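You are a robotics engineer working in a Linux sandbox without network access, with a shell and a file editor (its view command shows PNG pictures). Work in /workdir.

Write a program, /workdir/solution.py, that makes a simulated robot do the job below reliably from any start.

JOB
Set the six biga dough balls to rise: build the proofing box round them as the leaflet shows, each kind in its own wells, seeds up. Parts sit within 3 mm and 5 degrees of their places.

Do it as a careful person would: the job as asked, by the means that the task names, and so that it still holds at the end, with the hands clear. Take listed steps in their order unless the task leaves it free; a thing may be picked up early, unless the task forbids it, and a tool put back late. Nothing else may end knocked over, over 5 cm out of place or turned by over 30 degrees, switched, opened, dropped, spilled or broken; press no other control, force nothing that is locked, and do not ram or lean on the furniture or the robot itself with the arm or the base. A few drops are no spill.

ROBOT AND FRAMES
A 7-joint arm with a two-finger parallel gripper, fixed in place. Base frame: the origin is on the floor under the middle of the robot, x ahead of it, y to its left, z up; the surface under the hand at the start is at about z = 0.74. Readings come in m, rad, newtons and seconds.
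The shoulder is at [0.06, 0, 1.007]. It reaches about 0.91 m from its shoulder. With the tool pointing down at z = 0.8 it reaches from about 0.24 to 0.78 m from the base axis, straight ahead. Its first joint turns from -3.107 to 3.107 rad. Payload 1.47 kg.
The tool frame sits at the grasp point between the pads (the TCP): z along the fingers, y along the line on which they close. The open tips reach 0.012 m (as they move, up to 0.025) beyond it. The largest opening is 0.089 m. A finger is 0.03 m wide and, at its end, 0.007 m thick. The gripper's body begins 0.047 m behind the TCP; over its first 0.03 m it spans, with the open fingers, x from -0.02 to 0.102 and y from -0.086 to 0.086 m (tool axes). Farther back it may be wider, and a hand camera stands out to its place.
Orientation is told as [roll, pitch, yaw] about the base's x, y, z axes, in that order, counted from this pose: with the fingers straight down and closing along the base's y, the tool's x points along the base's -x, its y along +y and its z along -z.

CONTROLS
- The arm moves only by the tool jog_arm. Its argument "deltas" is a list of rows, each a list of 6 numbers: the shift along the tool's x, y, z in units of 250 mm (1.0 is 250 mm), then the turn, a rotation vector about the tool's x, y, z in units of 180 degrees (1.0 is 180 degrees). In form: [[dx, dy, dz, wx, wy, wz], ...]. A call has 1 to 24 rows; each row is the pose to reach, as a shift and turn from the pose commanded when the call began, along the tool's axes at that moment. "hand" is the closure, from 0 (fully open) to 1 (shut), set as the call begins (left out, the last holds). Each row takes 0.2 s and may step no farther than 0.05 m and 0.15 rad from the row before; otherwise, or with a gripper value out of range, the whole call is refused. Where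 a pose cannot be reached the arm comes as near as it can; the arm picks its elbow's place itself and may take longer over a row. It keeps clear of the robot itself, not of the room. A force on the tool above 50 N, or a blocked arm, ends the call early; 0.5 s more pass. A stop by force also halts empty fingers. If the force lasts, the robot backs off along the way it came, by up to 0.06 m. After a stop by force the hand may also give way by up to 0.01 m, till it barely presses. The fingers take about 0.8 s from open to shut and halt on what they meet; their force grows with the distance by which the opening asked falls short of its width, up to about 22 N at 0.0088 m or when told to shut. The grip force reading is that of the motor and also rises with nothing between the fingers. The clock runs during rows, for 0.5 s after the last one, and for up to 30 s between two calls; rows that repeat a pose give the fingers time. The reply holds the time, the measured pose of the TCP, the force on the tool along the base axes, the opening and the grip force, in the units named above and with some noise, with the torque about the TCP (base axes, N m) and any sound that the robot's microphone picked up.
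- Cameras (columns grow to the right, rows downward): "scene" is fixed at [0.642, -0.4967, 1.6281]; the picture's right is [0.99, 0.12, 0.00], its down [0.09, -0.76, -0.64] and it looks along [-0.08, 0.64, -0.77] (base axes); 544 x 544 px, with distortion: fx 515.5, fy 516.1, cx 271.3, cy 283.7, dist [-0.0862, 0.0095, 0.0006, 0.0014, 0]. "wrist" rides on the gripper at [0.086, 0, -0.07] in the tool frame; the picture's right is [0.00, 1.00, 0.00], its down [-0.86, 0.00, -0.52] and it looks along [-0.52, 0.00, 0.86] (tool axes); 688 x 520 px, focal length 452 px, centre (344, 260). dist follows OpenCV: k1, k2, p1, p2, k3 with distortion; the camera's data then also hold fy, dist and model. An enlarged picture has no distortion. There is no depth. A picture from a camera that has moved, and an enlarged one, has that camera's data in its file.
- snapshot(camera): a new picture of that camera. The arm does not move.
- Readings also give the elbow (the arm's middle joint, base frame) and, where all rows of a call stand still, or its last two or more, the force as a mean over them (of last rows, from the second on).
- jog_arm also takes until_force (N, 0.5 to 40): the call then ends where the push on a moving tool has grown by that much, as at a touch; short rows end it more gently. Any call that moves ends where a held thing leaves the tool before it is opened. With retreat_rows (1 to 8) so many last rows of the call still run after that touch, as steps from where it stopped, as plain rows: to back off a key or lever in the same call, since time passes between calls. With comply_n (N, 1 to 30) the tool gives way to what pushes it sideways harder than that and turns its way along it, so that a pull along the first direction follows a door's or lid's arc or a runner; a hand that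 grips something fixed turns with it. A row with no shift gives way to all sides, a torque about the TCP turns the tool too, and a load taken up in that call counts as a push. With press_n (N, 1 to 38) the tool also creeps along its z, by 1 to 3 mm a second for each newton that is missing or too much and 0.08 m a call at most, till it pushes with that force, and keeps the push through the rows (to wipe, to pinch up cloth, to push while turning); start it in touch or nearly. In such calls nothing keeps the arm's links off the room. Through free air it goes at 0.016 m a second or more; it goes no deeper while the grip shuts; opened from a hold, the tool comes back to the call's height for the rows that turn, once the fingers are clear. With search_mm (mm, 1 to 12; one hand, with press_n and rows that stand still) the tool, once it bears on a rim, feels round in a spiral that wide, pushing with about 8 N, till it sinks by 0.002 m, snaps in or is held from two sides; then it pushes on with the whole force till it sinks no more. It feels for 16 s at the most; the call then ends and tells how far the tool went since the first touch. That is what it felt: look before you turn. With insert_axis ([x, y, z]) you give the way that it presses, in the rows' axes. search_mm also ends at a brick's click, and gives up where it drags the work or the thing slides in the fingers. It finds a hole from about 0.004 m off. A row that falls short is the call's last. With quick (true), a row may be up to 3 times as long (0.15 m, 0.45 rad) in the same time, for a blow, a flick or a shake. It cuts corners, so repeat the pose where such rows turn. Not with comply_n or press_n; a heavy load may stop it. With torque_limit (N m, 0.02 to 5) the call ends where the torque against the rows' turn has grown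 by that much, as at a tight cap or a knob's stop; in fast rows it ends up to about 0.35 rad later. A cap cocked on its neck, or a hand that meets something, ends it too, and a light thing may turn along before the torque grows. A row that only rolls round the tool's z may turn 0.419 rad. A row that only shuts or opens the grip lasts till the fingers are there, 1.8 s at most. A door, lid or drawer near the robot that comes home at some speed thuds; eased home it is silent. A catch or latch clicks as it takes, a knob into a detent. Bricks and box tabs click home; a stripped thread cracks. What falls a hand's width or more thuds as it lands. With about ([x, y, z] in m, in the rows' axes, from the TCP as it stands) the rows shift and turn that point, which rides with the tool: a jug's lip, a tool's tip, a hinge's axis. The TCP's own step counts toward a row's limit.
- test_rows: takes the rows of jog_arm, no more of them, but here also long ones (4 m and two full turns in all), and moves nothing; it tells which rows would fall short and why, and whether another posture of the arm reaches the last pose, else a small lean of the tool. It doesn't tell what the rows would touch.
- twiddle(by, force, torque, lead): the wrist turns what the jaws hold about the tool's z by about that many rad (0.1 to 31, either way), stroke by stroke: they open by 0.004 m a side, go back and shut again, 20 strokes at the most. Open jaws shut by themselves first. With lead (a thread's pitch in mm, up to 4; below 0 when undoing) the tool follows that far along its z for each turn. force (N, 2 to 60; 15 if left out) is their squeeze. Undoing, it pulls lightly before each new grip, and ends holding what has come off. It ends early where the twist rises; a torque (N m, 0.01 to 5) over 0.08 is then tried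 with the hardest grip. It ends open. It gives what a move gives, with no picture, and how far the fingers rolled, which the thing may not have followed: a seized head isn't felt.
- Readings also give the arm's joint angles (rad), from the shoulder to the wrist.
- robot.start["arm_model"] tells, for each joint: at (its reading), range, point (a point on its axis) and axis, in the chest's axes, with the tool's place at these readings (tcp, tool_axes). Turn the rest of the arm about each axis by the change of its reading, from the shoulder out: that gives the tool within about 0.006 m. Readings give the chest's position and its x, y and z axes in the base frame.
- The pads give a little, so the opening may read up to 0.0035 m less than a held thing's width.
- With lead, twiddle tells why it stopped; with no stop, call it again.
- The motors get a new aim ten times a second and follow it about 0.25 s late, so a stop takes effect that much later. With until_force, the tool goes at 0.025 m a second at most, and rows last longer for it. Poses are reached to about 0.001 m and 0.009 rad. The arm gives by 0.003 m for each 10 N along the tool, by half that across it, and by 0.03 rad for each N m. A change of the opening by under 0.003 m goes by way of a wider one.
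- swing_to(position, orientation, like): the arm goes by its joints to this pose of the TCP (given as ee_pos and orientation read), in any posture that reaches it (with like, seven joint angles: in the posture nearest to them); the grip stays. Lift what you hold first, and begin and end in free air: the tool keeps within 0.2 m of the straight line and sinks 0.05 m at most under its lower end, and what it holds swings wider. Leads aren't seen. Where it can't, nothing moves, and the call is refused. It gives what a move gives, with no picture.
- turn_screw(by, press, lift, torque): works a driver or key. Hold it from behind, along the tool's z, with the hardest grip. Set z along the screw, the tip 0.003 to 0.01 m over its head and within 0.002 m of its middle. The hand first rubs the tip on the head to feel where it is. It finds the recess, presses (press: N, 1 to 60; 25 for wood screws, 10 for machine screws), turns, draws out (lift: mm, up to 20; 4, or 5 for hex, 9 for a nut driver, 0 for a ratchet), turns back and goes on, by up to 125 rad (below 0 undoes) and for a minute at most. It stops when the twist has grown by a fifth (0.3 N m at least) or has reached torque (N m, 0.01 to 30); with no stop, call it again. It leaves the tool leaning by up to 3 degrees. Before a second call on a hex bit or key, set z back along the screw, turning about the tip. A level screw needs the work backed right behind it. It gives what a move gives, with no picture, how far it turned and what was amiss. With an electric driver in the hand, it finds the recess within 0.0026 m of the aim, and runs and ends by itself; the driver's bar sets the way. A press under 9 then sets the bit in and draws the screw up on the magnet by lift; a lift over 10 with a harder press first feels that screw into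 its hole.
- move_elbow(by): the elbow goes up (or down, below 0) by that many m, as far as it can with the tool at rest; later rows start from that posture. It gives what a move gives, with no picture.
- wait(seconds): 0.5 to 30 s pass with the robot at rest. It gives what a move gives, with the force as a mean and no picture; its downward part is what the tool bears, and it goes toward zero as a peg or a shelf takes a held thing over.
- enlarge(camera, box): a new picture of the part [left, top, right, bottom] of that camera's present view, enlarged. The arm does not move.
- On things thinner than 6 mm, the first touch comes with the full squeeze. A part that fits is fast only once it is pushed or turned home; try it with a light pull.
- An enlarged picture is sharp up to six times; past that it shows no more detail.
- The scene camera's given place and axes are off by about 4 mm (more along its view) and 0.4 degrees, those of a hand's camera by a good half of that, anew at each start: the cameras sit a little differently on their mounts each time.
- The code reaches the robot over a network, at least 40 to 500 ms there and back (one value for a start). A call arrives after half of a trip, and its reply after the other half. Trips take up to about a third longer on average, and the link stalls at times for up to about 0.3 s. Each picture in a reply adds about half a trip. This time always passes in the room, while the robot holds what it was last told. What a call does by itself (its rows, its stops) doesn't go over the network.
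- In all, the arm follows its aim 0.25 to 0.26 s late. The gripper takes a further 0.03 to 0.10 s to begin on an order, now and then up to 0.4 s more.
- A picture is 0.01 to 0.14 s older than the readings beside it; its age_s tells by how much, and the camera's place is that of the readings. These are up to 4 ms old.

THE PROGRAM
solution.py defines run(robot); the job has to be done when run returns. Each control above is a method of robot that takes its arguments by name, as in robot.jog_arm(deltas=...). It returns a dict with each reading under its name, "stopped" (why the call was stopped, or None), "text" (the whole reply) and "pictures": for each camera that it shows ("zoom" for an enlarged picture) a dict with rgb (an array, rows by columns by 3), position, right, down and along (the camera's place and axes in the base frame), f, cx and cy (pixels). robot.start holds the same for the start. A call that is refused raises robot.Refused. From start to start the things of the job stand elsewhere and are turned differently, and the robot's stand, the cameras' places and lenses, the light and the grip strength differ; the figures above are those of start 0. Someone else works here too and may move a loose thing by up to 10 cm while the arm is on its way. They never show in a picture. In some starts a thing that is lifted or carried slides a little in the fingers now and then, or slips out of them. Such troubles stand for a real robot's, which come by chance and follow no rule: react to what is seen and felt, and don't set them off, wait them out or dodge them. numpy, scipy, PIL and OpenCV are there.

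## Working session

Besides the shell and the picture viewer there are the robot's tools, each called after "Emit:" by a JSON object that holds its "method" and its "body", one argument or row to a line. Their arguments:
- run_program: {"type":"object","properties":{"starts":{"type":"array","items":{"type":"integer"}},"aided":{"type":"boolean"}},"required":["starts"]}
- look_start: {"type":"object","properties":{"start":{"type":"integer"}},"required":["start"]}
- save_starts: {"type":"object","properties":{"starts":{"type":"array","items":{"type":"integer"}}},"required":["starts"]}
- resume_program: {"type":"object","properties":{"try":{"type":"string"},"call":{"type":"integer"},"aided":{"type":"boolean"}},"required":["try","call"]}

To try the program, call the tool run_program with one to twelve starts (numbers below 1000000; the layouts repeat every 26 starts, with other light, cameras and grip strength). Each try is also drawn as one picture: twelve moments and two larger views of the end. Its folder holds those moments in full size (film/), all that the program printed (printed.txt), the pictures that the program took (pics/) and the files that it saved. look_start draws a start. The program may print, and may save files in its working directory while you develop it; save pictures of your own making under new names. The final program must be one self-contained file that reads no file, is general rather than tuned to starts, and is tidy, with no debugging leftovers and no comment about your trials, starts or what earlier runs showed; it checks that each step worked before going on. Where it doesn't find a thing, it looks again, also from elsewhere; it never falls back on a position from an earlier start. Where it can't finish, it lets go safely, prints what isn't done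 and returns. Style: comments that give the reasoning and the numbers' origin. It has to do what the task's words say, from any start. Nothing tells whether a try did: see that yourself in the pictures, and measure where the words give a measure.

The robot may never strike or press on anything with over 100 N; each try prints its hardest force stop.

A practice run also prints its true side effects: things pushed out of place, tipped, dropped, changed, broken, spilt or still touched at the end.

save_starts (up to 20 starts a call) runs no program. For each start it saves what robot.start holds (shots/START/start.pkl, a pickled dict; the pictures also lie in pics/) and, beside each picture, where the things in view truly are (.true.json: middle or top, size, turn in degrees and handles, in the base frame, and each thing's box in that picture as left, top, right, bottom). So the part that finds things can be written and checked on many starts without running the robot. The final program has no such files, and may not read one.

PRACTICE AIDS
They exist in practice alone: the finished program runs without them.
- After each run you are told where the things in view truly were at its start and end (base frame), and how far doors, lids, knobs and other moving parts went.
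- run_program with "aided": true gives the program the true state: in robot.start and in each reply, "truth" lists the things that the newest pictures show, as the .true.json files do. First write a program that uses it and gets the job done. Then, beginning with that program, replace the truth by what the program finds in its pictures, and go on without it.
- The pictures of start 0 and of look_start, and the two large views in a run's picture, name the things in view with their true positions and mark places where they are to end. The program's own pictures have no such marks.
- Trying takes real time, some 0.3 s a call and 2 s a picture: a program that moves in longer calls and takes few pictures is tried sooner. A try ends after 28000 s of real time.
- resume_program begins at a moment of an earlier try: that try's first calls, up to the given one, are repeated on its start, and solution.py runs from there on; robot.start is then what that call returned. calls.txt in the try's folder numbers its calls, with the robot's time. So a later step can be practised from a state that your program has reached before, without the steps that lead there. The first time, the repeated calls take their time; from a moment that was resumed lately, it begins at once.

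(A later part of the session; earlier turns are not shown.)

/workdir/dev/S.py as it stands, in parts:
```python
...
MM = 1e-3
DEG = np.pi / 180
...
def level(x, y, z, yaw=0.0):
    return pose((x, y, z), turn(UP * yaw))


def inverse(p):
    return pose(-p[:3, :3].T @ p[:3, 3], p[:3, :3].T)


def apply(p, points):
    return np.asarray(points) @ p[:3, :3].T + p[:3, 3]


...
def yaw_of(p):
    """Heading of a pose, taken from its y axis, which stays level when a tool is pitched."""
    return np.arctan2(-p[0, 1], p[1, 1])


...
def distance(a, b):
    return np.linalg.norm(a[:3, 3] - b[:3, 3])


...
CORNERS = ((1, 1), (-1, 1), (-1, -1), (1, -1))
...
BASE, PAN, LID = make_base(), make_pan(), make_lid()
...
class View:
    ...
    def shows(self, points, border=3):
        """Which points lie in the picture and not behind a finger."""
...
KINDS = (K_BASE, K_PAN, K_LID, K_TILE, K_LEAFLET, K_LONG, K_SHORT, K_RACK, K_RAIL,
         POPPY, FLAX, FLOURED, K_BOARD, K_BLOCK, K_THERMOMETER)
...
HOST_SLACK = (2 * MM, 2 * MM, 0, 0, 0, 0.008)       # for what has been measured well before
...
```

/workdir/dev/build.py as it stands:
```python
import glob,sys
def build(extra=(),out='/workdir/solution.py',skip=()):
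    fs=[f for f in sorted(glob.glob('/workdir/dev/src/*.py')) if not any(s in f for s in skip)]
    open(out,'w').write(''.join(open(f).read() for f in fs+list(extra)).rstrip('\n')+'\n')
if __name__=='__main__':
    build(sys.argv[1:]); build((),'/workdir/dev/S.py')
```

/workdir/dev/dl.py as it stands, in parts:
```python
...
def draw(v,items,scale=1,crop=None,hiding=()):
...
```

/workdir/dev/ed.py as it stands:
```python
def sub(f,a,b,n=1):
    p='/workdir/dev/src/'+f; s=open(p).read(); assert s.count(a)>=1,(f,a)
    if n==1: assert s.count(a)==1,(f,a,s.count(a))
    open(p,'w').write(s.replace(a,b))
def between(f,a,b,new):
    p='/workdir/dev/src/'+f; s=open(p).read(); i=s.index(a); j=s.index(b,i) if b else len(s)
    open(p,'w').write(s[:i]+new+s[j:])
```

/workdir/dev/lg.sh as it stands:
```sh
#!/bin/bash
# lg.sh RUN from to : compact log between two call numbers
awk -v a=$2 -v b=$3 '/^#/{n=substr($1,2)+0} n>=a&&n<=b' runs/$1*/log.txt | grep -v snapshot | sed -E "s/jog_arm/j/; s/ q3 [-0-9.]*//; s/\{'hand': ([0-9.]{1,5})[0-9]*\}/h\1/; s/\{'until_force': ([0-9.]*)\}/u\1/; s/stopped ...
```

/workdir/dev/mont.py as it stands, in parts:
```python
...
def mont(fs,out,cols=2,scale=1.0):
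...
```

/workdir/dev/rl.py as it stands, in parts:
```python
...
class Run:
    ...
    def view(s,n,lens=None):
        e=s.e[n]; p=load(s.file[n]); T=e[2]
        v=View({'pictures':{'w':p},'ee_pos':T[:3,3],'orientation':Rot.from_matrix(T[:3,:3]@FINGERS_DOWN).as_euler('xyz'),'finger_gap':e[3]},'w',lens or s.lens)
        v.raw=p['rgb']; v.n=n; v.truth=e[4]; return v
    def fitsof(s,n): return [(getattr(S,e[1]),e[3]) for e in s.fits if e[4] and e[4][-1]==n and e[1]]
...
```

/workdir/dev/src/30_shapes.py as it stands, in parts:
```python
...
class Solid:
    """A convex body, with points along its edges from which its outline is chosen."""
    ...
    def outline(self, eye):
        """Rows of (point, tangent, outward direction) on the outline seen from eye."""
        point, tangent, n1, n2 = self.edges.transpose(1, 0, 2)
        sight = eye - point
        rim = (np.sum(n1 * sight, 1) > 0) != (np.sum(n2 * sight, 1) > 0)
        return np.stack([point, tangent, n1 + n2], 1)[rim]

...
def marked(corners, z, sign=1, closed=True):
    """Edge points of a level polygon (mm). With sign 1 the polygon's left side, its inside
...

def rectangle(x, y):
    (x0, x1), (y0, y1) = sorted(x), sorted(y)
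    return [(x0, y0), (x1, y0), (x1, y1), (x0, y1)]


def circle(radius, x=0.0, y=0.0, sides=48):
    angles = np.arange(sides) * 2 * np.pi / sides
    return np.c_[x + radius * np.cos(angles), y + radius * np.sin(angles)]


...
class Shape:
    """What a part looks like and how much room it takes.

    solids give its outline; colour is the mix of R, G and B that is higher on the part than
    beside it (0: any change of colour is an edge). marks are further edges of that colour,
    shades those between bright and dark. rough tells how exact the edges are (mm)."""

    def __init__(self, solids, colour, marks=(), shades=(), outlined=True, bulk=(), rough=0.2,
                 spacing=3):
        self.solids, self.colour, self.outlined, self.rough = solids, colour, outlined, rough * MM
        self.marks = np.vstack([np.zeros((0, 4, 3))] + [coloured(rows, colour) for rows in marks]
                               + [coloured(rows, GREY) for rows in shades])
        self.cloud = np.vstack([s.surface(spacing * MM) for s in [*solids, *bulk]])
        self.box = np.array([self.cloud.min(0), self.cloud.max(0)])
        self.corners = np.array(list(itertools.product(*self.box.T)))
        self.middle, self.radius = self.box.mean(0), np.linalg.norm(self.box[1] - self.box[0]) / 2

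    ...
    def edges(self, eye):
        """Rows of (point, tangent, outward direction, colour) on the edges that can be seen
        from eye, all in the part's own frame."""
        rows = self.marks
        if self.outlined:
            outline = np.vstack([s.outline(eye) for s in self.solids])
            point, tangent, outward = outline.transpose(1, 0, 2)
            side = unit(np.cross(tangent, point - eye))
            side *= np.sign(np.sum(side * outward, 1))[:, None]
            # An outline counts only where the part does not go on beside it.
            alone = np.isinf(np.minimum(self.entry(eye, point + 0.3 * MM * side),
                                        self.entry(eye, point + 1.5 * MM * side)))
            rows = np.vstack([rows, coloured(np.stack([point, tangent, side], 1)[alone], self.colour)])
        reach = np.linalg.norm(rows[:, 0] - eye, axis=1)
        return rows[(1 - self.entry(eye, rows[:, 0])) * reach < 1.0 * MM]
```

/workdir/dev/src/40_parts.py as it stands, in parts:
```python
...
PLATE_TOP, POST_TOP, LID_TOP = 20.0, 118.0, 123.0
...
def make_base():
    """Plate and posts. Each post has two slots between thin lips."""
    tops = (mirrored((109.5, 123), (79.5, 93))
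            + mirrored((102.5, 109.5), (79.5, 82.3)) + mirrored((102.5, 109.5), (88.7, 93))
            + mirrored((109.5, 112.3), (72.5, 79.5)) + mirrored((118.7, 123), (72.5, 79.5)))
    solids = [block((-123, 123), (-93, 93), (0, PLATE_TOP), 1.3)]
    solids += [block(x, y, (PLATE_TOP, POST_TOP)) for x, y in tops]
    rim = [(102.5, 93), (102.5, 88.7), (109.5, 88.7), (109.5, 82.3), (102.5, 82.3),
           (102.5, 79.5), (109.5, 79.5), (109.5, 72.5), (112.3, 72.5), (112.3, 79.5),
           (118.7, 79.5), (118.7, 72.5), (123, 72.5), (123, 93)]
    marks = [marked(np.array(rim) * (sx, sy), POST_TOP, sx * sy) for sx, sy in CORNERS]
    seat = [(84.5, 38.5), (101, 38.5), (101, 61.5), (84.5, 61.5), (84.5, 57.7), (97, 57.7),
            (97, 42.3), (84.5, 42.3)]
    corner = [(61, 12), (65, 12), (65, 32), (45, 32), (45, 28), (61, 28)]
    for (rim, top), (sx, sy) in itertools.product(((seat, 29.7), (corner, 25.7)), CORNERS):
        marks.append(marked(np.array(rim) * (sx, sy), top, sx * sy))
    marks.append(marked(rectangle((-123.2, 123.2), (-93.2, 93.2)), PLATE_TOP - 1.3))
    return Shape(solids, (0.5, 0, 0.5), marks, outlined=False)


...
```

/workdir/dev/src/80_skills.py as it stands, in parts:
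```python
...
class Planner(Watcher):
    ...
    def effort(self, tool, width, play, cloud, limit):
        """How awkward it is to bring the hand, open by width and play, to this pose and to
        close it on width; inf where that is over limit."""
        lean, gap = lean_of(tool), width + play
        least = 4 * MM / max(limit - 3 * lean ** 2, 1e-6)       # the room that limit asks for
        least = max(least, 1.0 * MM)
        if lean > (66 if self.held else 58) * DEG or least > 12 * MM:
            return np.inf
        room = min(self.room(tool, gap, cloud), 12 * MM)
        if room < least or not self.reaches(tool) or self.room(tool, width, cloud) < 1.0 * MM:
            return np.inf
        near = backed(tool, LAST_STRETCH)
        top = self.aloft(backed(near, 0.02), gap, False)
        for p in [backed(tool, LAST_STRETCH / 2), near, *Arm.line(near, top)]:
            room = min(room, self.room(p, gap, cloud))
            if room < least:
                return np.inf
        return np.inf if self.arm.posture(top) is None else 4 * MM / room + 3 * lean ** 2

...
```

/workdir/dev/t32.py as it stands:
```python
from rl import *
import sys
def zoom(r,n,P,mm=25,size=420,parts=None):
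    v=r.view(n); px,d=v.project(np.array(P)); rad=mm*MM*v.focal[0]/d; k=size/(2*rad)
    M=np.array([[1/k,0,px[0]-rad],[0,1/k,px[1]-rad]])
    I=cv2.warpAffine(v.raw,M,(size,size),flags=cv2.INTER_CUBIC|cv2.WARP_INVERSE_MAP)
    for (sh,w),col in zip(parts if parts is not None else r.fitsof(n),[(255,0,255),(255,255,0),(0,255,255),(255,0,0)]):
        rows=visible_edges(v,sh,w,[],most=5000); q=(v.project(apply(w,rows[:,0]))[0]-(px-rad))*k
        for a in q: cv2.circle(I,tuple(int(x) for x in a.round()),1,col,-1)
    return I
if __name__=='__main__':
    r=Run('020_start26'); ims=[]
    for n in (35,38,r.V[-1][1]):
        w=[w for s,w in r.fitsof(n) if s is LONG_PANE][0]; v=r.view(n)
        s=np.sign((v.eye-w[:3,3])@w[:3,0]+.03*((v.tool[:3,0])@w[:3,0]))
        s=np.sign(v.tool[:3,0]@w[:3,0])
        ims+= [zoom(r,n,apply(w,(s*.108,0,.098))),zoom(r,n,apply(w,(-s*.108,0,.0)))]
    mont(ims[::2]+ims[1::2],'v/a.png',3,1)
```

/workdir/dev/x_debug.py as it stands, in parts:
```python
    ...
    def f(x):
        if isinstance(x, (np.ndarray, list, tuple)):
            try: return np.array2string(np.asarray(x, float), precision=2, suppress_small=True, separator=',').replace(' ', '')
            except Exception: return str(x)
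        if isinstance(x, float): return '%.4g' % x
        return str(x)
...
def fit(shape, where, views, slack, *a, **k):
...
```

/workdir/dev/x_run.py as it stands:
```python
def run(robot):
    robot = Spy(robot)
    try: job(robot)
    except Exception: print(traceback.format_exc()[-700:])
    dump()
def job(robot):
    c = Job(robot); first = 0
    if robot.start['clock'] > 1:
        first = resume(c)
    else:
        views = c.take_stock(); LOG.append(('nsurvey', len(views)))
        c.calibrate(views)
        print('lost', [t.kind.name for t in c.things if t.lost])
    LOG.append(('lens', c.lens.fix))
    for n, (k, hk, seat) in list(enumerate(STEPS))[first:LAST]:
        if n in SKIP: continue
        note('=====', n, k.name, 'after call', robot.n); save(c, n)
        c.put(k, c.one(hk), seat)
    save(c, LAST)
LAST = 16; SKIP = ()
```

```bash
cd /workdir; sed -i 's/self.room(tool, width, cloud) < 1.0 \* MM/self.room(tool, width, cloud) <= 0/' dev/src/80_skills.py; python3 dev/build.py dev/x_debug.py dev/x_run.py; (python3 dev/t55.py 31 37 40 > /tmp/c.txt 2>&1 &) ; dev/lg.sh 026_start59 368 412 150 | grep -v "^settle" | sed -E 's/ +/ /g'
```

```text
#368 850.9 j 1 h1.0 [635.3,263.,847.1] F [0.4,0.5,-0.3] [0.05,-0.05,0.02] gap 5.0/26N 
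#369 852.7 j 5 [636.2,262.7,877.7] F [-0.4,-0.2,-1.5] [0.03,0.04,0.] gap 5.0/27N 
#370 854.8 j 6 [635.2,263.7,972.2] F [0.4,-0.6,-1.3] [-0.02,0.,0.] gap 5.0/27N 
 fit LONG_PANE [371.] d [-0.58,-0.55,1.4] [-1.16,5.01,0.66] sup 1.00 1.00 at [640.56,227.68,871.55] -76.75
#372 856.7 j 2 [635.3,263.6,974.6] F [-0.5,-0.3,-1.9] [0.01,-0.03,0.02] gap 5.0/26N 
#373 862.0 j 20 [433.2,-80.3,973.5] F [-0.2,0.3,-1.] [-0.03,-0.03,0.] gap 5.0/26N 
#374 864.3 j 7 [375.2,-178.2,973.6] F [0.,0.,-1.] [-0.03,-0.01,0.02] gap 5.0/27N 
 fit LONG_PANE [375.] d [-0.14,0.79,2.88] [2.28,4.7,2.18] sup 0.98 0.97 at [375.19,-141.45,870.1] 89.91
 fit BASE [375.] d [-3.43,-0.63,-0.] [0.,0.,0.75] sup 0.76 0.69 at [462.29,-93.6,740.14] 90.10
#376 866.5 j 3 [376.5,-130.6,974.4] F [-0.5,0.1,-0.1] [-0.01,-0.01,0.] gap 5.0/26N 
#377 867.8 j 2 u4 [376.9,-131.,967.1] F [-0.4,-1.1,-1.2] [-0.01,-0.01,-0.02] gap 5.0/27N 
 fit LONG_PANE [378.] d [0.05,0.43,-0.58] [-0.61,-1.22,-1.64] sup 0.96 0.95 at [376.34,-94.2,864.23] 90.00
 fit BASE [375.,378.] d [-0.02,0.,-0.] [0.,0.,0.04] sup 0.76 0.29 at [462.28,-93.62,740.14] 90.10
#379 870.1 j 3 [376.9,-131.,967.2] F [-0.2,0.2,-1.7] [-0.02,-0.02,-0.03] gap 5.0/27N 
#380 873.0 j 10 u3 [377.2,-131.2,957.6] F [-0.1,0.4,-0.8] [-0.01,0.01,0.04] gap 5.0/27N 
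#381 874.5 j 3 [377.1,-131.1,957.5] F [0.1,0.4,0.] [-0.07,-0.01,-0.01] gap 5.0/27N 
entry False [0.3,0.2,1.7,-0.05,0.01,0.02] 0.04998 -3.513
#382 879.3 j 20 [377.1,-131.8,958.8] F [-0.5,0.7,-0.3] [-0.04,0.,0.02] gap 5.0/27N 
#383 881.0 j 4 [377.6,-131.,958.5] F [0.3,0.,-1.4] [-0.04,-0.02,0.01] gap 5.0/27N 
#384 882.6 j 2 u3 [377.8,-130.9,957.7] F [0.1,-0.2,-1.3] [-0.09,0.01,-0.01] gap 5.0/26N TOUCH2
#385 884.1 j 3 [377.7,-130.9,957.7] F [0.4,0.3,-0.6] [-0.11,0.03,0.02] gap 5.0/26N 
entry True [0.6,0.1,1.1,-0.09,0.05,0.05] 0.08991 -3.349
#386 889.0 j 20 [377.3,-132.9,958.6] F [0.3,0.8,-0.1] [-0.04,0.,0.01] gap 5.0/26N 
#387 890.6 j 4 [377.,-131.,958.5] F [0.2,0.1,-1.2] [-0.05,0.,-0.04] gap 5.0/26N 
#388 892.2 j 2 u3 [377.,-131.,957.4] F [0.9,-0.3,0.] [-0.07,0.01,-0.02] gap 5.0/26N TOUCH2
#389 893.7 j 3 [377.,-131.,957.4] F [0.3,0.,0.1] [-0.1,-0.01,-0.03] gap 5.0/26N 
entry True [0.5,-0.2,1.8,-0.08,0.01,0.] 0.07998 -3.649
#390 895.0 j 2 [376.7,-131.,966.8] F [-0.2,0.7,-1.1] [-0.06,0.02,-0.01] gap 5.0/26N 
#391 896.2 j 2 [377.3,-131.7,966.4] F [0.,-1.1,-0.3] [-0.02,-0.01,0.01] gap 5.0/27N 
#392 897.5 j 2 u4 [377.3,-131.7,966.5] F [0.1,-0.7,-1.6] [-0.03,0.01,0.01] gap 5.0/27N 
 fit LONG_PANE [393.] d [0.03,-0.24,0.04] [0.28,0.97,0.26] sup 0.97 0.95 at [376.29,-94.6,863.71] 89.99
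 fit BASE [375.,393.] d [-0.01,-0.02,-0.] [0.,0.,0.08] sup 0.78 0.40 at [462.3,-93.63,740.14] 90.10
#394 899.8 j 3 [377.3,-131.7,966.5] F [-0.6,-0.2,-0.8] [-0.03,0.03,-0.01] gap 5.0/27N 
#395 902.4 j 9 u3 [377.7,-130.8,957.5] F [-0.2,0.2,-0.1] [-0.11,-0.02,-0.04] gap 5.0/26N 
#396 903.9 j 3 [377.6,-130.8,957.5] F [0.,-0.5,-0.5] [-0.11,-0.02,0.02] gap 5.0/26N 
entry False [0.6,-0.3,0.3,-0.08,-0.05,0.03] 0.08009 -3.51
#397 905.3 j 18 u7 [378.,-131.2,956.3] F [0.1,0.9,-1.7] [0.,-0.02,-0.01] gap 5.0/27N TOUCH3
left 93.29
#398 906.8 j 18 u7 [378.4,-131.1,953.2] F [-0.3,-0.2,-0.8] [-0.01,-0.01,0.01] gap 5.0/26N TOUCH3
left 90.11
#399 908.3 j 18 u7 [377.9,-130.8,950.6] F [0.1,0.3,-1.] [0.02,0.,-0.01] gap 5.0/27N TOUCH3
left 87.44
#400 909.7 j 17 u7 [378.5,-130.6,947.5] F [-0.1,-0.6,-1.9] [0.02,0.01,0.] gap 5.0/27N TOUCH3
left 84.34
#401 911.1 j 16 u7 [378.6,-130.2,947.] F [-1.3,-0.3,-0.3] [-0.02,0.,0.02] gap 5.0/27N TOUCH3
left 83.84
#402 912.4 j 2 [377.9,-131.3,965.5] F [0.2,0.8,-1.5] [-0.03,0.01,-0.04] gap 5.0/27N 
#403 913.6 j 2 [377.8,-131.3,965.3] F [0.7,-0.6,-0.6] [0.,0.,-0.02] gap 5.0/26N 
#404 914.9 j 2 u4 [377.8,-131.3,965.3] F [1.3,-0.8,-1.3] [-0.02,0.01,-0.01] gap 5.0/26N 
 fit LONG_PANE [405.] d [-2.08,0.4,-3.89] [1.93,146.19,-0.53] sup 0.92 0.89 at [377.17,-105.98,861.81] 90.02
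 fit BASE [375.,405.] d [0.,0.07,0.] [0.,0.,-0.25] sup 0.78 0.34 at [462.23,-93.62,740.14] 90.09
#406 917.2 j 3 [377.9,-134.2,961.7] F [0.4,0.,-0.8] [-0.02,0.01,0.] gap 5.0/27N 
#407 918.7 j 3 [377.8,-134.2,961.4] F [-0.5,0.,-0.8] [-0.02,-0.05,-0.03] gap 5.0/26N 
#408 921.6 j 9 u3 [377.6,-134.,955.4] F [-0.6,-0.3,0.1] [-0.15,0.03,0.03] gap 5.0/27N TOUCH9
#409 923.1 j 3 [377.7,-134.,955.4] F [0.3,0.,0.6] [-0.18,0.,-0.02] gap 5.0/26N 
entry True [0.8,0.,1.4,-0.16,0.05,0.01] 0.1599 -0.922
#410 928.0 j 20 [377.2,-134.1,955.5] F [-0.3,-0.6,-0.8] [-0.11,-0.02,0.03] gap 5.0/26N 
#411 929.6 j 4 [377.3,-133.5,955.5] F [0.6,0.,-0.1] [-0.07,-0.01,0.03] gap 5.0/27N 
#412 930.9 j 2 u3 [377.4,-133.6,955.3] F [-0.3,0.4,2.3] [-0.13,0.,0.] gap 5.0/27N 
```

```bash
cd /workdir; cat /tmp/c.txt; cat > dev/tt.py <<'EOF'
from rl import *
import sys
# tt.py RUN from to : fits against the truth
r=Run(sys.argv[1]); a,b=int(sys.argv[2]),int(sys.argv[3])
N={'BASE':'box base','LONG_PANE':'long side','SHORT_PANE':'short side','PAN':'roll pan','LID':'lid','TILE':'tile','RAIL':'rail','BALL':'ball','THERMOMETER':'dial'}
want=sys.argv[4:] or N
seen=set()
for e in r.fits:
    if e[1] in want and e[4] and a<=e[4][-1]<=b and e[4][-1] in r.e and (e[1],e[4][-1]) not in seen:
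        seen.add((e[1],e[4][-1])); e=max([f for f in r.fits if f[1]==e[1] and f[4]==e[4]],key=lambda f:f[6])
        T=[t for t in r.e[e[4][-1]][4] or [] if N[e[1]] in t['name']]
        if not T: continue
        c=apply(e[3],getattr(S,e[1]).middle); t=min(T,key=lambda t:np.linalg.norm(c-t['centre']))
        print(e[4],e[1],'err',(c-t['centre'])/MM,'yaw %.2f true %s'%(yaw_of(e[3])/DEG,t['yaw']),'sup %.2f'%e[6],t['centre'],t['tilt'])
EOF
python3 dev/tt.py 026_start59 10 700 BASE LONG_PANE | cut -c1-130 | awk 'NR<=24 || NR%3==0'
```

```text
[2, 4, 6, 8, 10, 14, 16] BASE err [-1.61 -2.08 -1.9 ] yaw 89.88 true -90.0 sup 0.89 [0.463, -0.09, 0.799] 0
[4, 6, 8, 10, 12, 14] BASE err [  88.72 -297.28    1.42] yaw 91.71 true -90.0 sup 0.18 [0.463, -0.09, 0.799] 0
[2, 4, 6, 16, 18] LONG_PANE err [-0.85 -1.61 -3.3 ] yaw 103.28 true -77.0 sup 0.75 [0.643, 0.228, 0.797] 1
[2, 4, 6, 8, 10, 12, 14, 16, 18, 20, 22, 24, 26, 28] BASE err [-1.02 -0.43  0.14] yaw 90.04 true -90.0 sup 0.95 [0.463, -0.09, 0.7
[20] BASE err [-0.91 -0.62  0.14] yaw 90.08 true -90.0 sup 0.99 [0.463, -0.09, 0.799] 0
[22] BASE err [-1.17 -0.39  0.14] yaw 90.00 true -90.0 sup 0.98 [0.463, -0.09, 0.799] 0
[24] BASE err [-0.97 -0.31  0.14] yaw 90.05 true -90.0 sup 1.00 [0.463, -0.09, 0.799] 0
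[26] BASE err [-1.04 -0.28  0.14] yaw 90.11 true -90.0 sup 0.96 [0.463, -0.09, 0.799] 0
[2, 4, 6, 14, 16, 18, 22, 24] LONG_PANE err [-0.85 -0.15  0.01] yaw -76.68 true -77.0 sup 0.79 [0.643, 0.228, 0.797] 1
[2, 4, 6, 8, 14, 16, 18, 20, 24, 28] LONG_PANE err [-0.54 -0.24  0.29] yaw -76.68 true -77.0 sup 0.78 [0.604, 0.219, 0.797] 1
[40] BASE err [-0.85 -1.49  0.14] yaw 90.03 true -90.0 sup 0.76 [0.463, -0.09, 0.799] 0
[40, 43] BASE err [-0.66 -0.32  0.14] yaw 89.94 true -90.0 sup 0.81 [0.463, -0.09, 0.799] 0
[54] BASE err [-0.92 -0.64  0.14] yaw 90.01 true -90.0 sup 0.93 [0.463, -0.09, 0.799] 0
[68] BASE err [-0.75 -2.78  0.14] yaw 90.08 true -90.0 sup 0.71 [0.463, -0.09, 0.799] 0
[68, 71] BASE err [-0.68 -2.77  0.14] yaw 89.98 true -90.0 sup 0.69 [0.463, -0.09, 0.799] 0
[68, 86] BASE err [-0.7  -0.43  0.14] yaw 90.00 true -90.0 sup 0.89 [0.463, -0.09, 0.799] 0
[95] BASE err [-0.63 -0.73  0.14] yaw 90.04 true -90.0 sup 0.90 [0.463, -0.09, 0.799] 0
[107] BASE err [-1.42 -3.02  0.14] yaw 90.05 true -90.0 sup 0.72 [0.463, -0.09, 0.799] 0
[107, 110] BASE err [-1.22 -3.03  0.14] yaw 90.18 true -90.0 sup 0.66 [0.463, -0.09, 0.799] 0
[107, 125] BASE err [-1.24 -3.02  0.14] yaw 90.14 true -90.0 sup 0.68 [0.463, -0.09, 0.799] 0
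[107, 140] BASE err [-1.4  -0.61  0.14] yaw 90.08 true -90.0 sup 0.87 [0.463, -0.09, 0.799] 0
[151] BASE err [-1.4  -1.19  0.14] yaw 90.03 true -90.0 sup 0.88 [0.463, -0.09, 0.799] 0
[164] BASE err [-1.06 -1.66  0.14] yaw 90.11 true -90.0 sup 0.78 [0.463, -0.09, 0.799] 0
[164, 167] BASE err [-1.06 -1.64  0.14] yaw 90.07 true -90.0 sup 0.84 [0.463, -0.09, 0.799] 0
[364, 366] LONG_PANE err [-0.43 -0.48 -0.  ] yaw -76.66 true -77.0 sup 0.98 [0.643, 0.228, 0.797] 1
[375] BASE err [-0.71 -3.6   0.14] yaw 90.10 true -90.0 sup 0.76 [0.463, -0.09, 0.799] 0
[393] LONG_PANE err [-0.5   0.39 -3.29] yaw 89.99 true 90.0 sup 0.97 [0.377, -0.095, 0.916] 1
[375, 405] BASE err [-0.77 -3.62  0.14] yaw 90.09 true -90.0 sup 0.78 [0.463, -0.09, 0.799] 0
[424] LONG_PANE err [-1.48  1.7  -1.18] yaw 90.13 true 90.0 sup 0.92 [0.378, -0.098, 0.913] 1
[421, 442] BASE err [-0.65 -4.65  0.14] yaw 90.07 true -90.0 sup 0.76 [0.463, -0.09, 0.799] 0
[469] LONG_PANE err [-0.92  2.19 -0.25] yaw 90.10 true 90.0 sup 1.00 [0.378, -0.148, 0.921] 3
[469, 472] BASE err [-0.81 -4.49  0.14] yaw 90.03 true -90.0 sup 0.75 [0.463, -0.09, 0.799] 0
[507] LONG_PANE err [-0.99  1.76 -0.63] yaw 89.97 true 90.0 sup 1.00 [0.378, -0.097, 0.913] 1
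[523] BASE err [-0.78 -5.26  0.14] yaw 90.10 true -90.0 sup 0.74 [0.463, -0.09, 0.799] 0
[543] LONG_PANE err [-0.52  1.83  0.06] yaw 89.99 true 90.0 sup 1.00 [0.378, -0.097, 0.912] 1
[523, 557] BASE err [-0.93 -5.26  0.14] yaw 90.06 true -90.0 sup 0.77 [0.463, -0.09, 0.799] 0
[570] LONG_PANE err [-1.29  1.2  -0.07] yaw 90.03 true 90.0 sup 1.00 [0.378, -0.093, 0.911] 1
[567, 586] BASE err [-0.76 -1.12  0.14] yaw 90.08 true -90.0 sup 0.96 [0.463, -0.09, 0.799] 0
[615] BASE err [-0.72 -0.06  0.14] yaw 90.15 true -90.0 sup 0.95 [0.463, -0.09, 0.799] 0
[618, 620] LONG_PANE err [-0.26 -0.59  0.29] yaw -76.69 true -77.0 sup 1.00 [0.604, 0.219, 0.797] 1
[629] BASE err [-0.96 -3.41  0.14] yaw 90.03 true -90.0 sup 0.76 [0.463, -0.09, 0.799] 0
[643] LONG_PANE err [-0.31 -0.01 -2.64] yaw 90.07 true 90.0 sup 1.00 [0.549, -0.097, 0.912] 6
[629, 657] BASE err [-1.12 -3.45  0.14] yaw 89.99 true -90.0 sup 0.69 [0.463, -0.09, 0.799] 0
[681] BASE err [-0.86 -1.56  0.14] yaw 90.07 true -90.0 sup 0.91 [0.463, -0.09, 0.799] 0
```

```bash
cd /workdir; cat > dev/t58.py <<'EOF'
from t32 import *
r=Run('026_start59'); ims=[]
true=level(.462,-.0905,.7401,90.05*DEG)
for n in (68,375):
    w=[w for s,w in r.fitsof(n) if s is BASE][0]; v=r.view(n)
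    I=draw(v,[(BASE,w)]); ims.append(cv2.resize(I,(556,420)))
    P=[apply(true,(sx*.113,sy*.083,.118)) for sx,sy in CORNERS]; P=[p for p in P if v.shows(p[None],20)[0]]
    for p in (P*2)[:2]: ims.append(cv2.copyMakeBorder(zoom(r,n,p,22,420,[(BASE,w),(BASE,true)]),0,0,0,136,cv2.BORDER_CONSTANT))
mont(ims,'v/a.png',3,1)
EOF
python3 dev/t58.py; cat /tmp/c.txt
```

```text
(no output)
```

View /workdir/v/a.png

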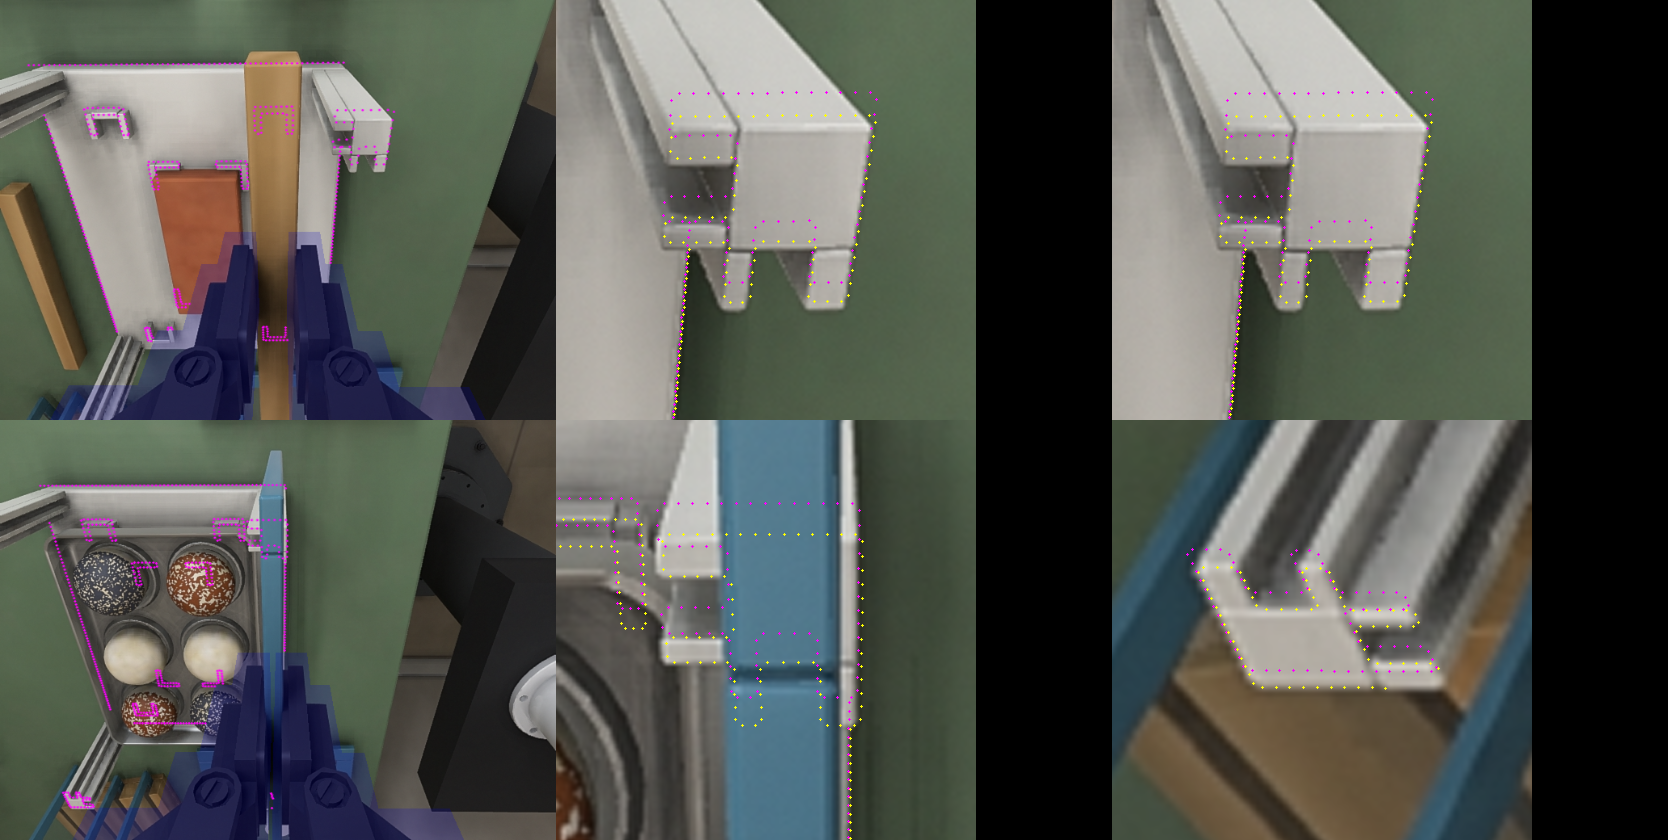

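```bash
cd /workdir/dev; cat > t59.py <<'EOF'
from t32 import *
import copy
# base fits from the recorded pictures, against the calibrated pose
def variant(bevel_bottom,size):
    B=make_base(); x,y=123+size,93+size
    rows=[(sx*(x-a),sy*(y-b),z) for sx,sy in CORNERS for a,b,z in ((1.3,1.3,20),(0,0,18.7),(0,0,bevel_bottom),(bevel_bottom,bevel_bottom,0))]
    B.solids[0]=Solid(np.array(rows)*MM); return B
V={'now':BASE,'b0':variant(0,0.2),'b1':variant(1.3,0.2),'b1s0':variant(1.3,0)}
out={}
for d in sorted(glob.glob('runs/026*'))+sorted(glob.glob('runs/023*')):
    r=Run(d); done=set()
    cal=[e for e in r.fits if e[1]=='BASE' and len(e[4])>9][-1][3]
    states=[e[1] for e in r.log if e[0]=='state']; names={k.name:k for k in KINDS}
    for e in r.fits:
        if e[1]!='BASE' or len(e[4])!=1 or e[4][0] in done or e[4][0] not in r.e: continue
        n=e[4][0]; done.add(n); v=r.view(n)
        if distance(e[3],cal)>.008: continue
        st=[s for s in states if s['call']<=n]
        hid=[(names[k].shape,w) for k,w,h,si,l in st[-1]['things'] if h>=0] if st else []
        hid+=[(s,w) for s,w in r.fitsof(n) if s is not BASE and len(hid)>=0][-1:]
        for name,B in V.items():
            if name=='now' and len(sys.argv)>1: continue
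            f=S.fit(B,cal,[v],HOST_SLACK,5*MM,hid,level(*cal[:3,3],yaw_of(cal))); o=inverse(cal)@f.where
            out.setdefault((d[-11:],name),[]).append((*o[:2,3]/MM,f.support,f.firm))
for k,a in out.items():
    a=np.array(a); print(k,len(a),'mean',a[:,:2].mean(0),'sd',a[:,:2].std(0),'max',np.abs(a[:,:2]-np.median(a[:,:2],0)).max(0),'sup',np.percentile(a[:,2],[0,50]),'firm',np.percentile(a[:,3],[0,50]))
EOF
cd ..; python3 dev/t59.py | grep now; cd dev; cat > /tmp/e1.py <<'EOF'
from ed import *
sub('30_shapes.py','''    solids give its outline; colour is the mix of R, G and B that is higher on the part than
    beside it (0: any change of colour is an edge). marks are further edges of that colour,
    shades those between bright and dark. rough tells how exact the edges are (mm)."""
''','''    solids give its outline (with outlined, only so many of them); colour is the mix of R, G
    and B that is higher on the part than beside it (0: any change of colour is an edge). marks
    are further edges of that colour, shades those between bright and dark. rough tells how
    exact the edges are (mm); bulk takes up room but is not seen."""
''')
sub('30_shapes.py','outlined=True,','outlined=None,')
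sub('30_shapes.py','self.solids, self.colour, self.outlined, self.rough = solids, colour, outlined, rough * MM','self.solids, self.outlined = solids, solids[:outlined]\n        self.colour, self.rough = colour, rough * MM')
sub('30_shapes.py','s.outline(eye) for s in self.solids]','s.outline(eye) for s in self.outlined]')
sub('40_parts.py','''    marks.append(marked(rectangle((-123.2, 123.2), (-93.2, 93.2)), PLATE_TOP - 1.3))
    return Shape(solids, (0.5, 0, 0.5), marks, outlined=False)''','''    return Shape(solids, (0.5, 0, 0.5), marks, outlined=1)''')
sub('40_parts.py','outlined=False','outlined=0')
between('30_shapes.py','def rectangle','def circle','')
EOF
PYTHONPATH=. python3 /tmp/e1.py; cd ..; python3 dev/build.py dev/x_debug.py dev/x_run.py; sed -i "s/B.solids\[0\]=Solid(np.array(rows)\*MM);/B.solids[0]=Solid(np.array(rows)*MM); B.outlined=B.solids[:1];/" dev/t59.py; python3 dev/t59.py; cat /tmp/c.txt
```

```text
('026_start53', 'now') 13 mean [-0.61  0.08] sd [0.48 0.22] max [1.13 0.4 ] sup [0.66 0.84] firm [0.51 0.81]
('026_start55', 'now') 23 mean [-0.03  0.1 ] sd [0.75 0.48] max [2.83 1.41] sup [0.08 0.91] firm [0.13 0.88]
('026_start57', 'now') 13 mean [0.04 0.07] sd [0.44 0.2 ] max [1.16 0.46] sup [0.78 0.89] firm [0.58 0.84]
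('026_start59', 'now') 27 mean [-0.5  -0.09] sd [1.19 0.42] max [3.78 1.56] sup [0.37 0.92] firm [0.13 0.89]
('023_start26', 'now') 15 mean [-0.15 -0.03] sd [0.31 0.32] max [0.78 0.75] sup [0.67 0.81] firm [0.51 0.72]
('023_start33', 'now') 17 mean [-0.02  0.04] sd [0.27 0.2 ] max [0.74 0.49] sup [0.64 0.9 ] firm [0.5  0.83]
('023_start44', 'now') 11 mean [-0.29 -0.91] sd [0.35 0.46] max [0.62 1.47] sup [0.71 0.89] firm [0.65 0.87]
('023_start49', 'now') 15 mean [-0.09  0.08] sd [0.26 0.32] max [0.49 0.57] sup [0.63 0.91] firm [0.52 0.88]
('026_start53', 'now') 13 mean [-0.38  0.11] sd [0.19 0.32] max [0.46 0.66] sup [0.62 0.86] firm [0.52 0.84]
('026_start53', 'b0') 13 mean [-0.39  0.07] sd [0.17 0.23] max [0.4  0.42] sup [0.72 0.85] firm [0.61 0.81]
('026_start53', 'b1') 13 mean [-0.4   0.07] sd [0.14 0.23] max [0.25 0.41] sup [0.72 0.85] firm [0.61 0.81]
('026_start53', 'b1s0') 13 mean [-0.38  0.11] sd [0.19 0.32] max [0.46 0.64] sup [0.64 0.85] firm [0.51 0.79]
('026_start55', 'now') 23 mean [ 0.15 -0.12] sd [0.61 1.12] max [2.51 3.75] sup [0.1  0.92] firm [0.17 0.88]
('026_start55', 'b0') 23 mean [ 0.17 -0.11] sd [0.69 1.23] max [2.87 4.21] sup [0.1  0.93] firm [0.17 0.88]
('026_start55', 'b1') 23 mean [ 0.15 -0.1 ] sd [0.64 1.17] max [2.71 3.96] sup [0.1  0.93] firm [0.17 0.88]
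('026_start55', 'b1s0') 23 mean [ 0.15 -0.12] sd [0.61 1.12] max [2.52 3.76] sup [0.1  0.92] firm [0.17 0.88]
('026_start57', 'now') 13 mean [-0.06  0.03] sd [0.31 0.19] max [0.91 0.46] sup [0.79 0.89] firm [0.69 0.85]
('026_start57', 'b0') 13 mean [-0.09  0.07] sd [0.31 0.2 ] max [0.9  0.46] sup [0.8  0.89] firm [0.72 0.85]
('026_start57', 'b1') 13 mean [-0.1   0.07] sd [0.28 0.2 ] max [0.9  0.46] sup [0.79 0.9 ] firm [0.72 0.86]
('026_start57', 'b1s0') 13 mean [-0.06  0.03] sd [0.31 0.2 ] max [0.91 0.45] sup [0.79 0.88] firm [0.69 0.83]
('026_start59', 'now') 27 mean [-0.3   0.22] sd [0.46 1.01] max [1.39 2.73] sup [0.09 0.91] firm [0.16 0.88]
('026_start59', 'b0') 27 mean [0.04 0.27] sd [0.81 1.05] max [3.44 3.17] sup [0.37 0.92] firm [0.13 0.94]
('026_start59', 'b1') 27 mean [-0.03  0.25] sd [0.79 0.99] max [3.51 2.93] sup [0.37 0.92] firm [0.13 0.94]
('026_start59', 'b1s0') 27 mean [-0.27  0.31] sd [0.45 0.87] max [1.37 2.73] sup [0.12 0.92] firm [0.2  0.88]
('023_start26', 'now') 15 mean [-0.15 -0.02] sd [0.28 0.32] max [0.61 0.52] sup [0.59 0.81] firm [0.48 0.76]
('023_start26', 'b0') 15 mean [-0.2  -0.01] sd [0.32 0.36] max [0.58 0.8 ] sup [0.57 0.8 ] firm [0.45 0.73]
('023_start26', 'b1') 15 mean [-0.17 -0.  ] sd [0.31 0.34] max [0.57 0.63] sup [0.57 0.8 ] firm [0.46 0.73]
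('023_start26', 'b1s0') 15 mean [-0.15 -0.03] sd [0.28 0.32] max [0.6  0.52] sup [0.59 0.82] firm [0.48 0.76]
('023_start33', 'now') 17 mean [-0.04  0.04] sd [0.25 0.21] max [0.63 0.51] sup [0.52 0.83] firm [0.49 0.76]
('023_start33', 'b0') 17 mean [0.01 0.08] sd [0.29 0.25] max [0.58 0.53] sup [0.48 0.82] firm [0.44 0.76]
('023_start33', 'b1') 17 mean [-0.02  0.06] sd [0.26 0.22] max [0.53 0.54] sup [0.5  0.83] firm [0.45 0.76]
('023_start33', 'b1s0') 17 mean [-0.04  0.05] sd [0.25 0.22] max [0.63 0.51] sup [0.52 0.83] firm [0.49 0.76]
('023_start44', 'now') 11 mean [-0.3  -0.94] sd [0.36 0.48] max [0.65 1.55] sup [0.72 0.94] firm [0.65 0.94]
('023_start44', 'b0') 11 mean [-0.33 -0.91] sd [0.33 0.46] max [0.74 1.47] sup [0.71 0.92] firm [0.64 0.9 ]
('023_start44', 'b1') 11 mean [-0.31 -0.92] sd [0.34 0.46] max [0.65 1.47] sup [0.71 0.94] firm [0.65 0.91]
('023_start44', 'b1s0') 11 mean [-0.3  -0.94] sd [0.36 0.48] max [0.65 1.55] sup [0.72 0.94] firm [0.64 0.94]
('023_start49', 'now') 15 mean [-0.12  0.04] sd [0.24 0.31] max [0.57 0.58] sup [0.51 0.86] firm [0.3  0.82]
('023_start49', 'b0') 15 mean [-0.11  0.02] sd [0.26 0.32] max [0.47 0.59] sup [0.52 0.9 ] firm [0.3  0.84]
('023_start49', 'b1') 15 mean [-0.11  0.03] sd [0.25 0.31] max [0.52 0.61] sup [0.52 0.9 ] firm [0.3  0.84]
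('023_start49', 'b1s0') 15 mean [-0.12  0.03] sd [0.24 0.31] max [0.56 0.58] sup [0.51 0.86] firm [0.3  0.82]
31 64s r0.80 as:STAGE(55/126c2.5>36 t90)36/54
37 3s r0.78 block:27/27c2.5
40 4s r0.69 block:15/15c2.5
```

```bash
cd /workdir; sed -i 's/solids = \[block((-123, 123), (-93, 93), (0, PLATE_TOP), 1.3)\]/solids = [block((-123.2, 123.2), (-93.2, 93.2), (0, PLATE_TOP), 1.3)]/' dev/src/40_parts.py; python3 dev/build.py dev/x_debug.py dev/x_run.py; sed -i "s/^V={.*/V={'now':BASE}/; s/            out.setdefault/            if np.hypot(*o[:2,3])>.001: print(d[-2:],n,o[:2,3]\/MM,'%.2f %.2f'%(f.support,f.firm))\n            out.setdefault/" dev/t59.py; python3 dev/t59.py | grep -v now
```

```text
55 401 [2.73 0.87] 0.67 0.63
55 426 [ 0.02 -3.09] 0.77 0.88
55 494 [ 0.44 -3.95] 0.78 0.25
55 504 [0.77 1.45] 0.08 0.13
59 681 [-0.97  2.78] 0.83 0.86
59 705 [-0.4   2.81] 0.90 0.88
59 732 [-1.54  2.89] 0.78 0.30
59 742 [ 3.44 -1.33] 0.36 0.10
44 14 [-0.04 -1.27] 0.99 0.99
44 18 [-0.18 -1.17] 0.98 0.96
44 22 [-0.19 -1.08] 0.97 0.95
44 54 [-0.15 -1.04] 0.93 0.91
44 68 [ 0.44 -1.13] 0.90 0.89
44 92 [-0.64 -1.12] 0.80 0.65
44 103 [-0.84 -1.39] 0.88 0.85
```

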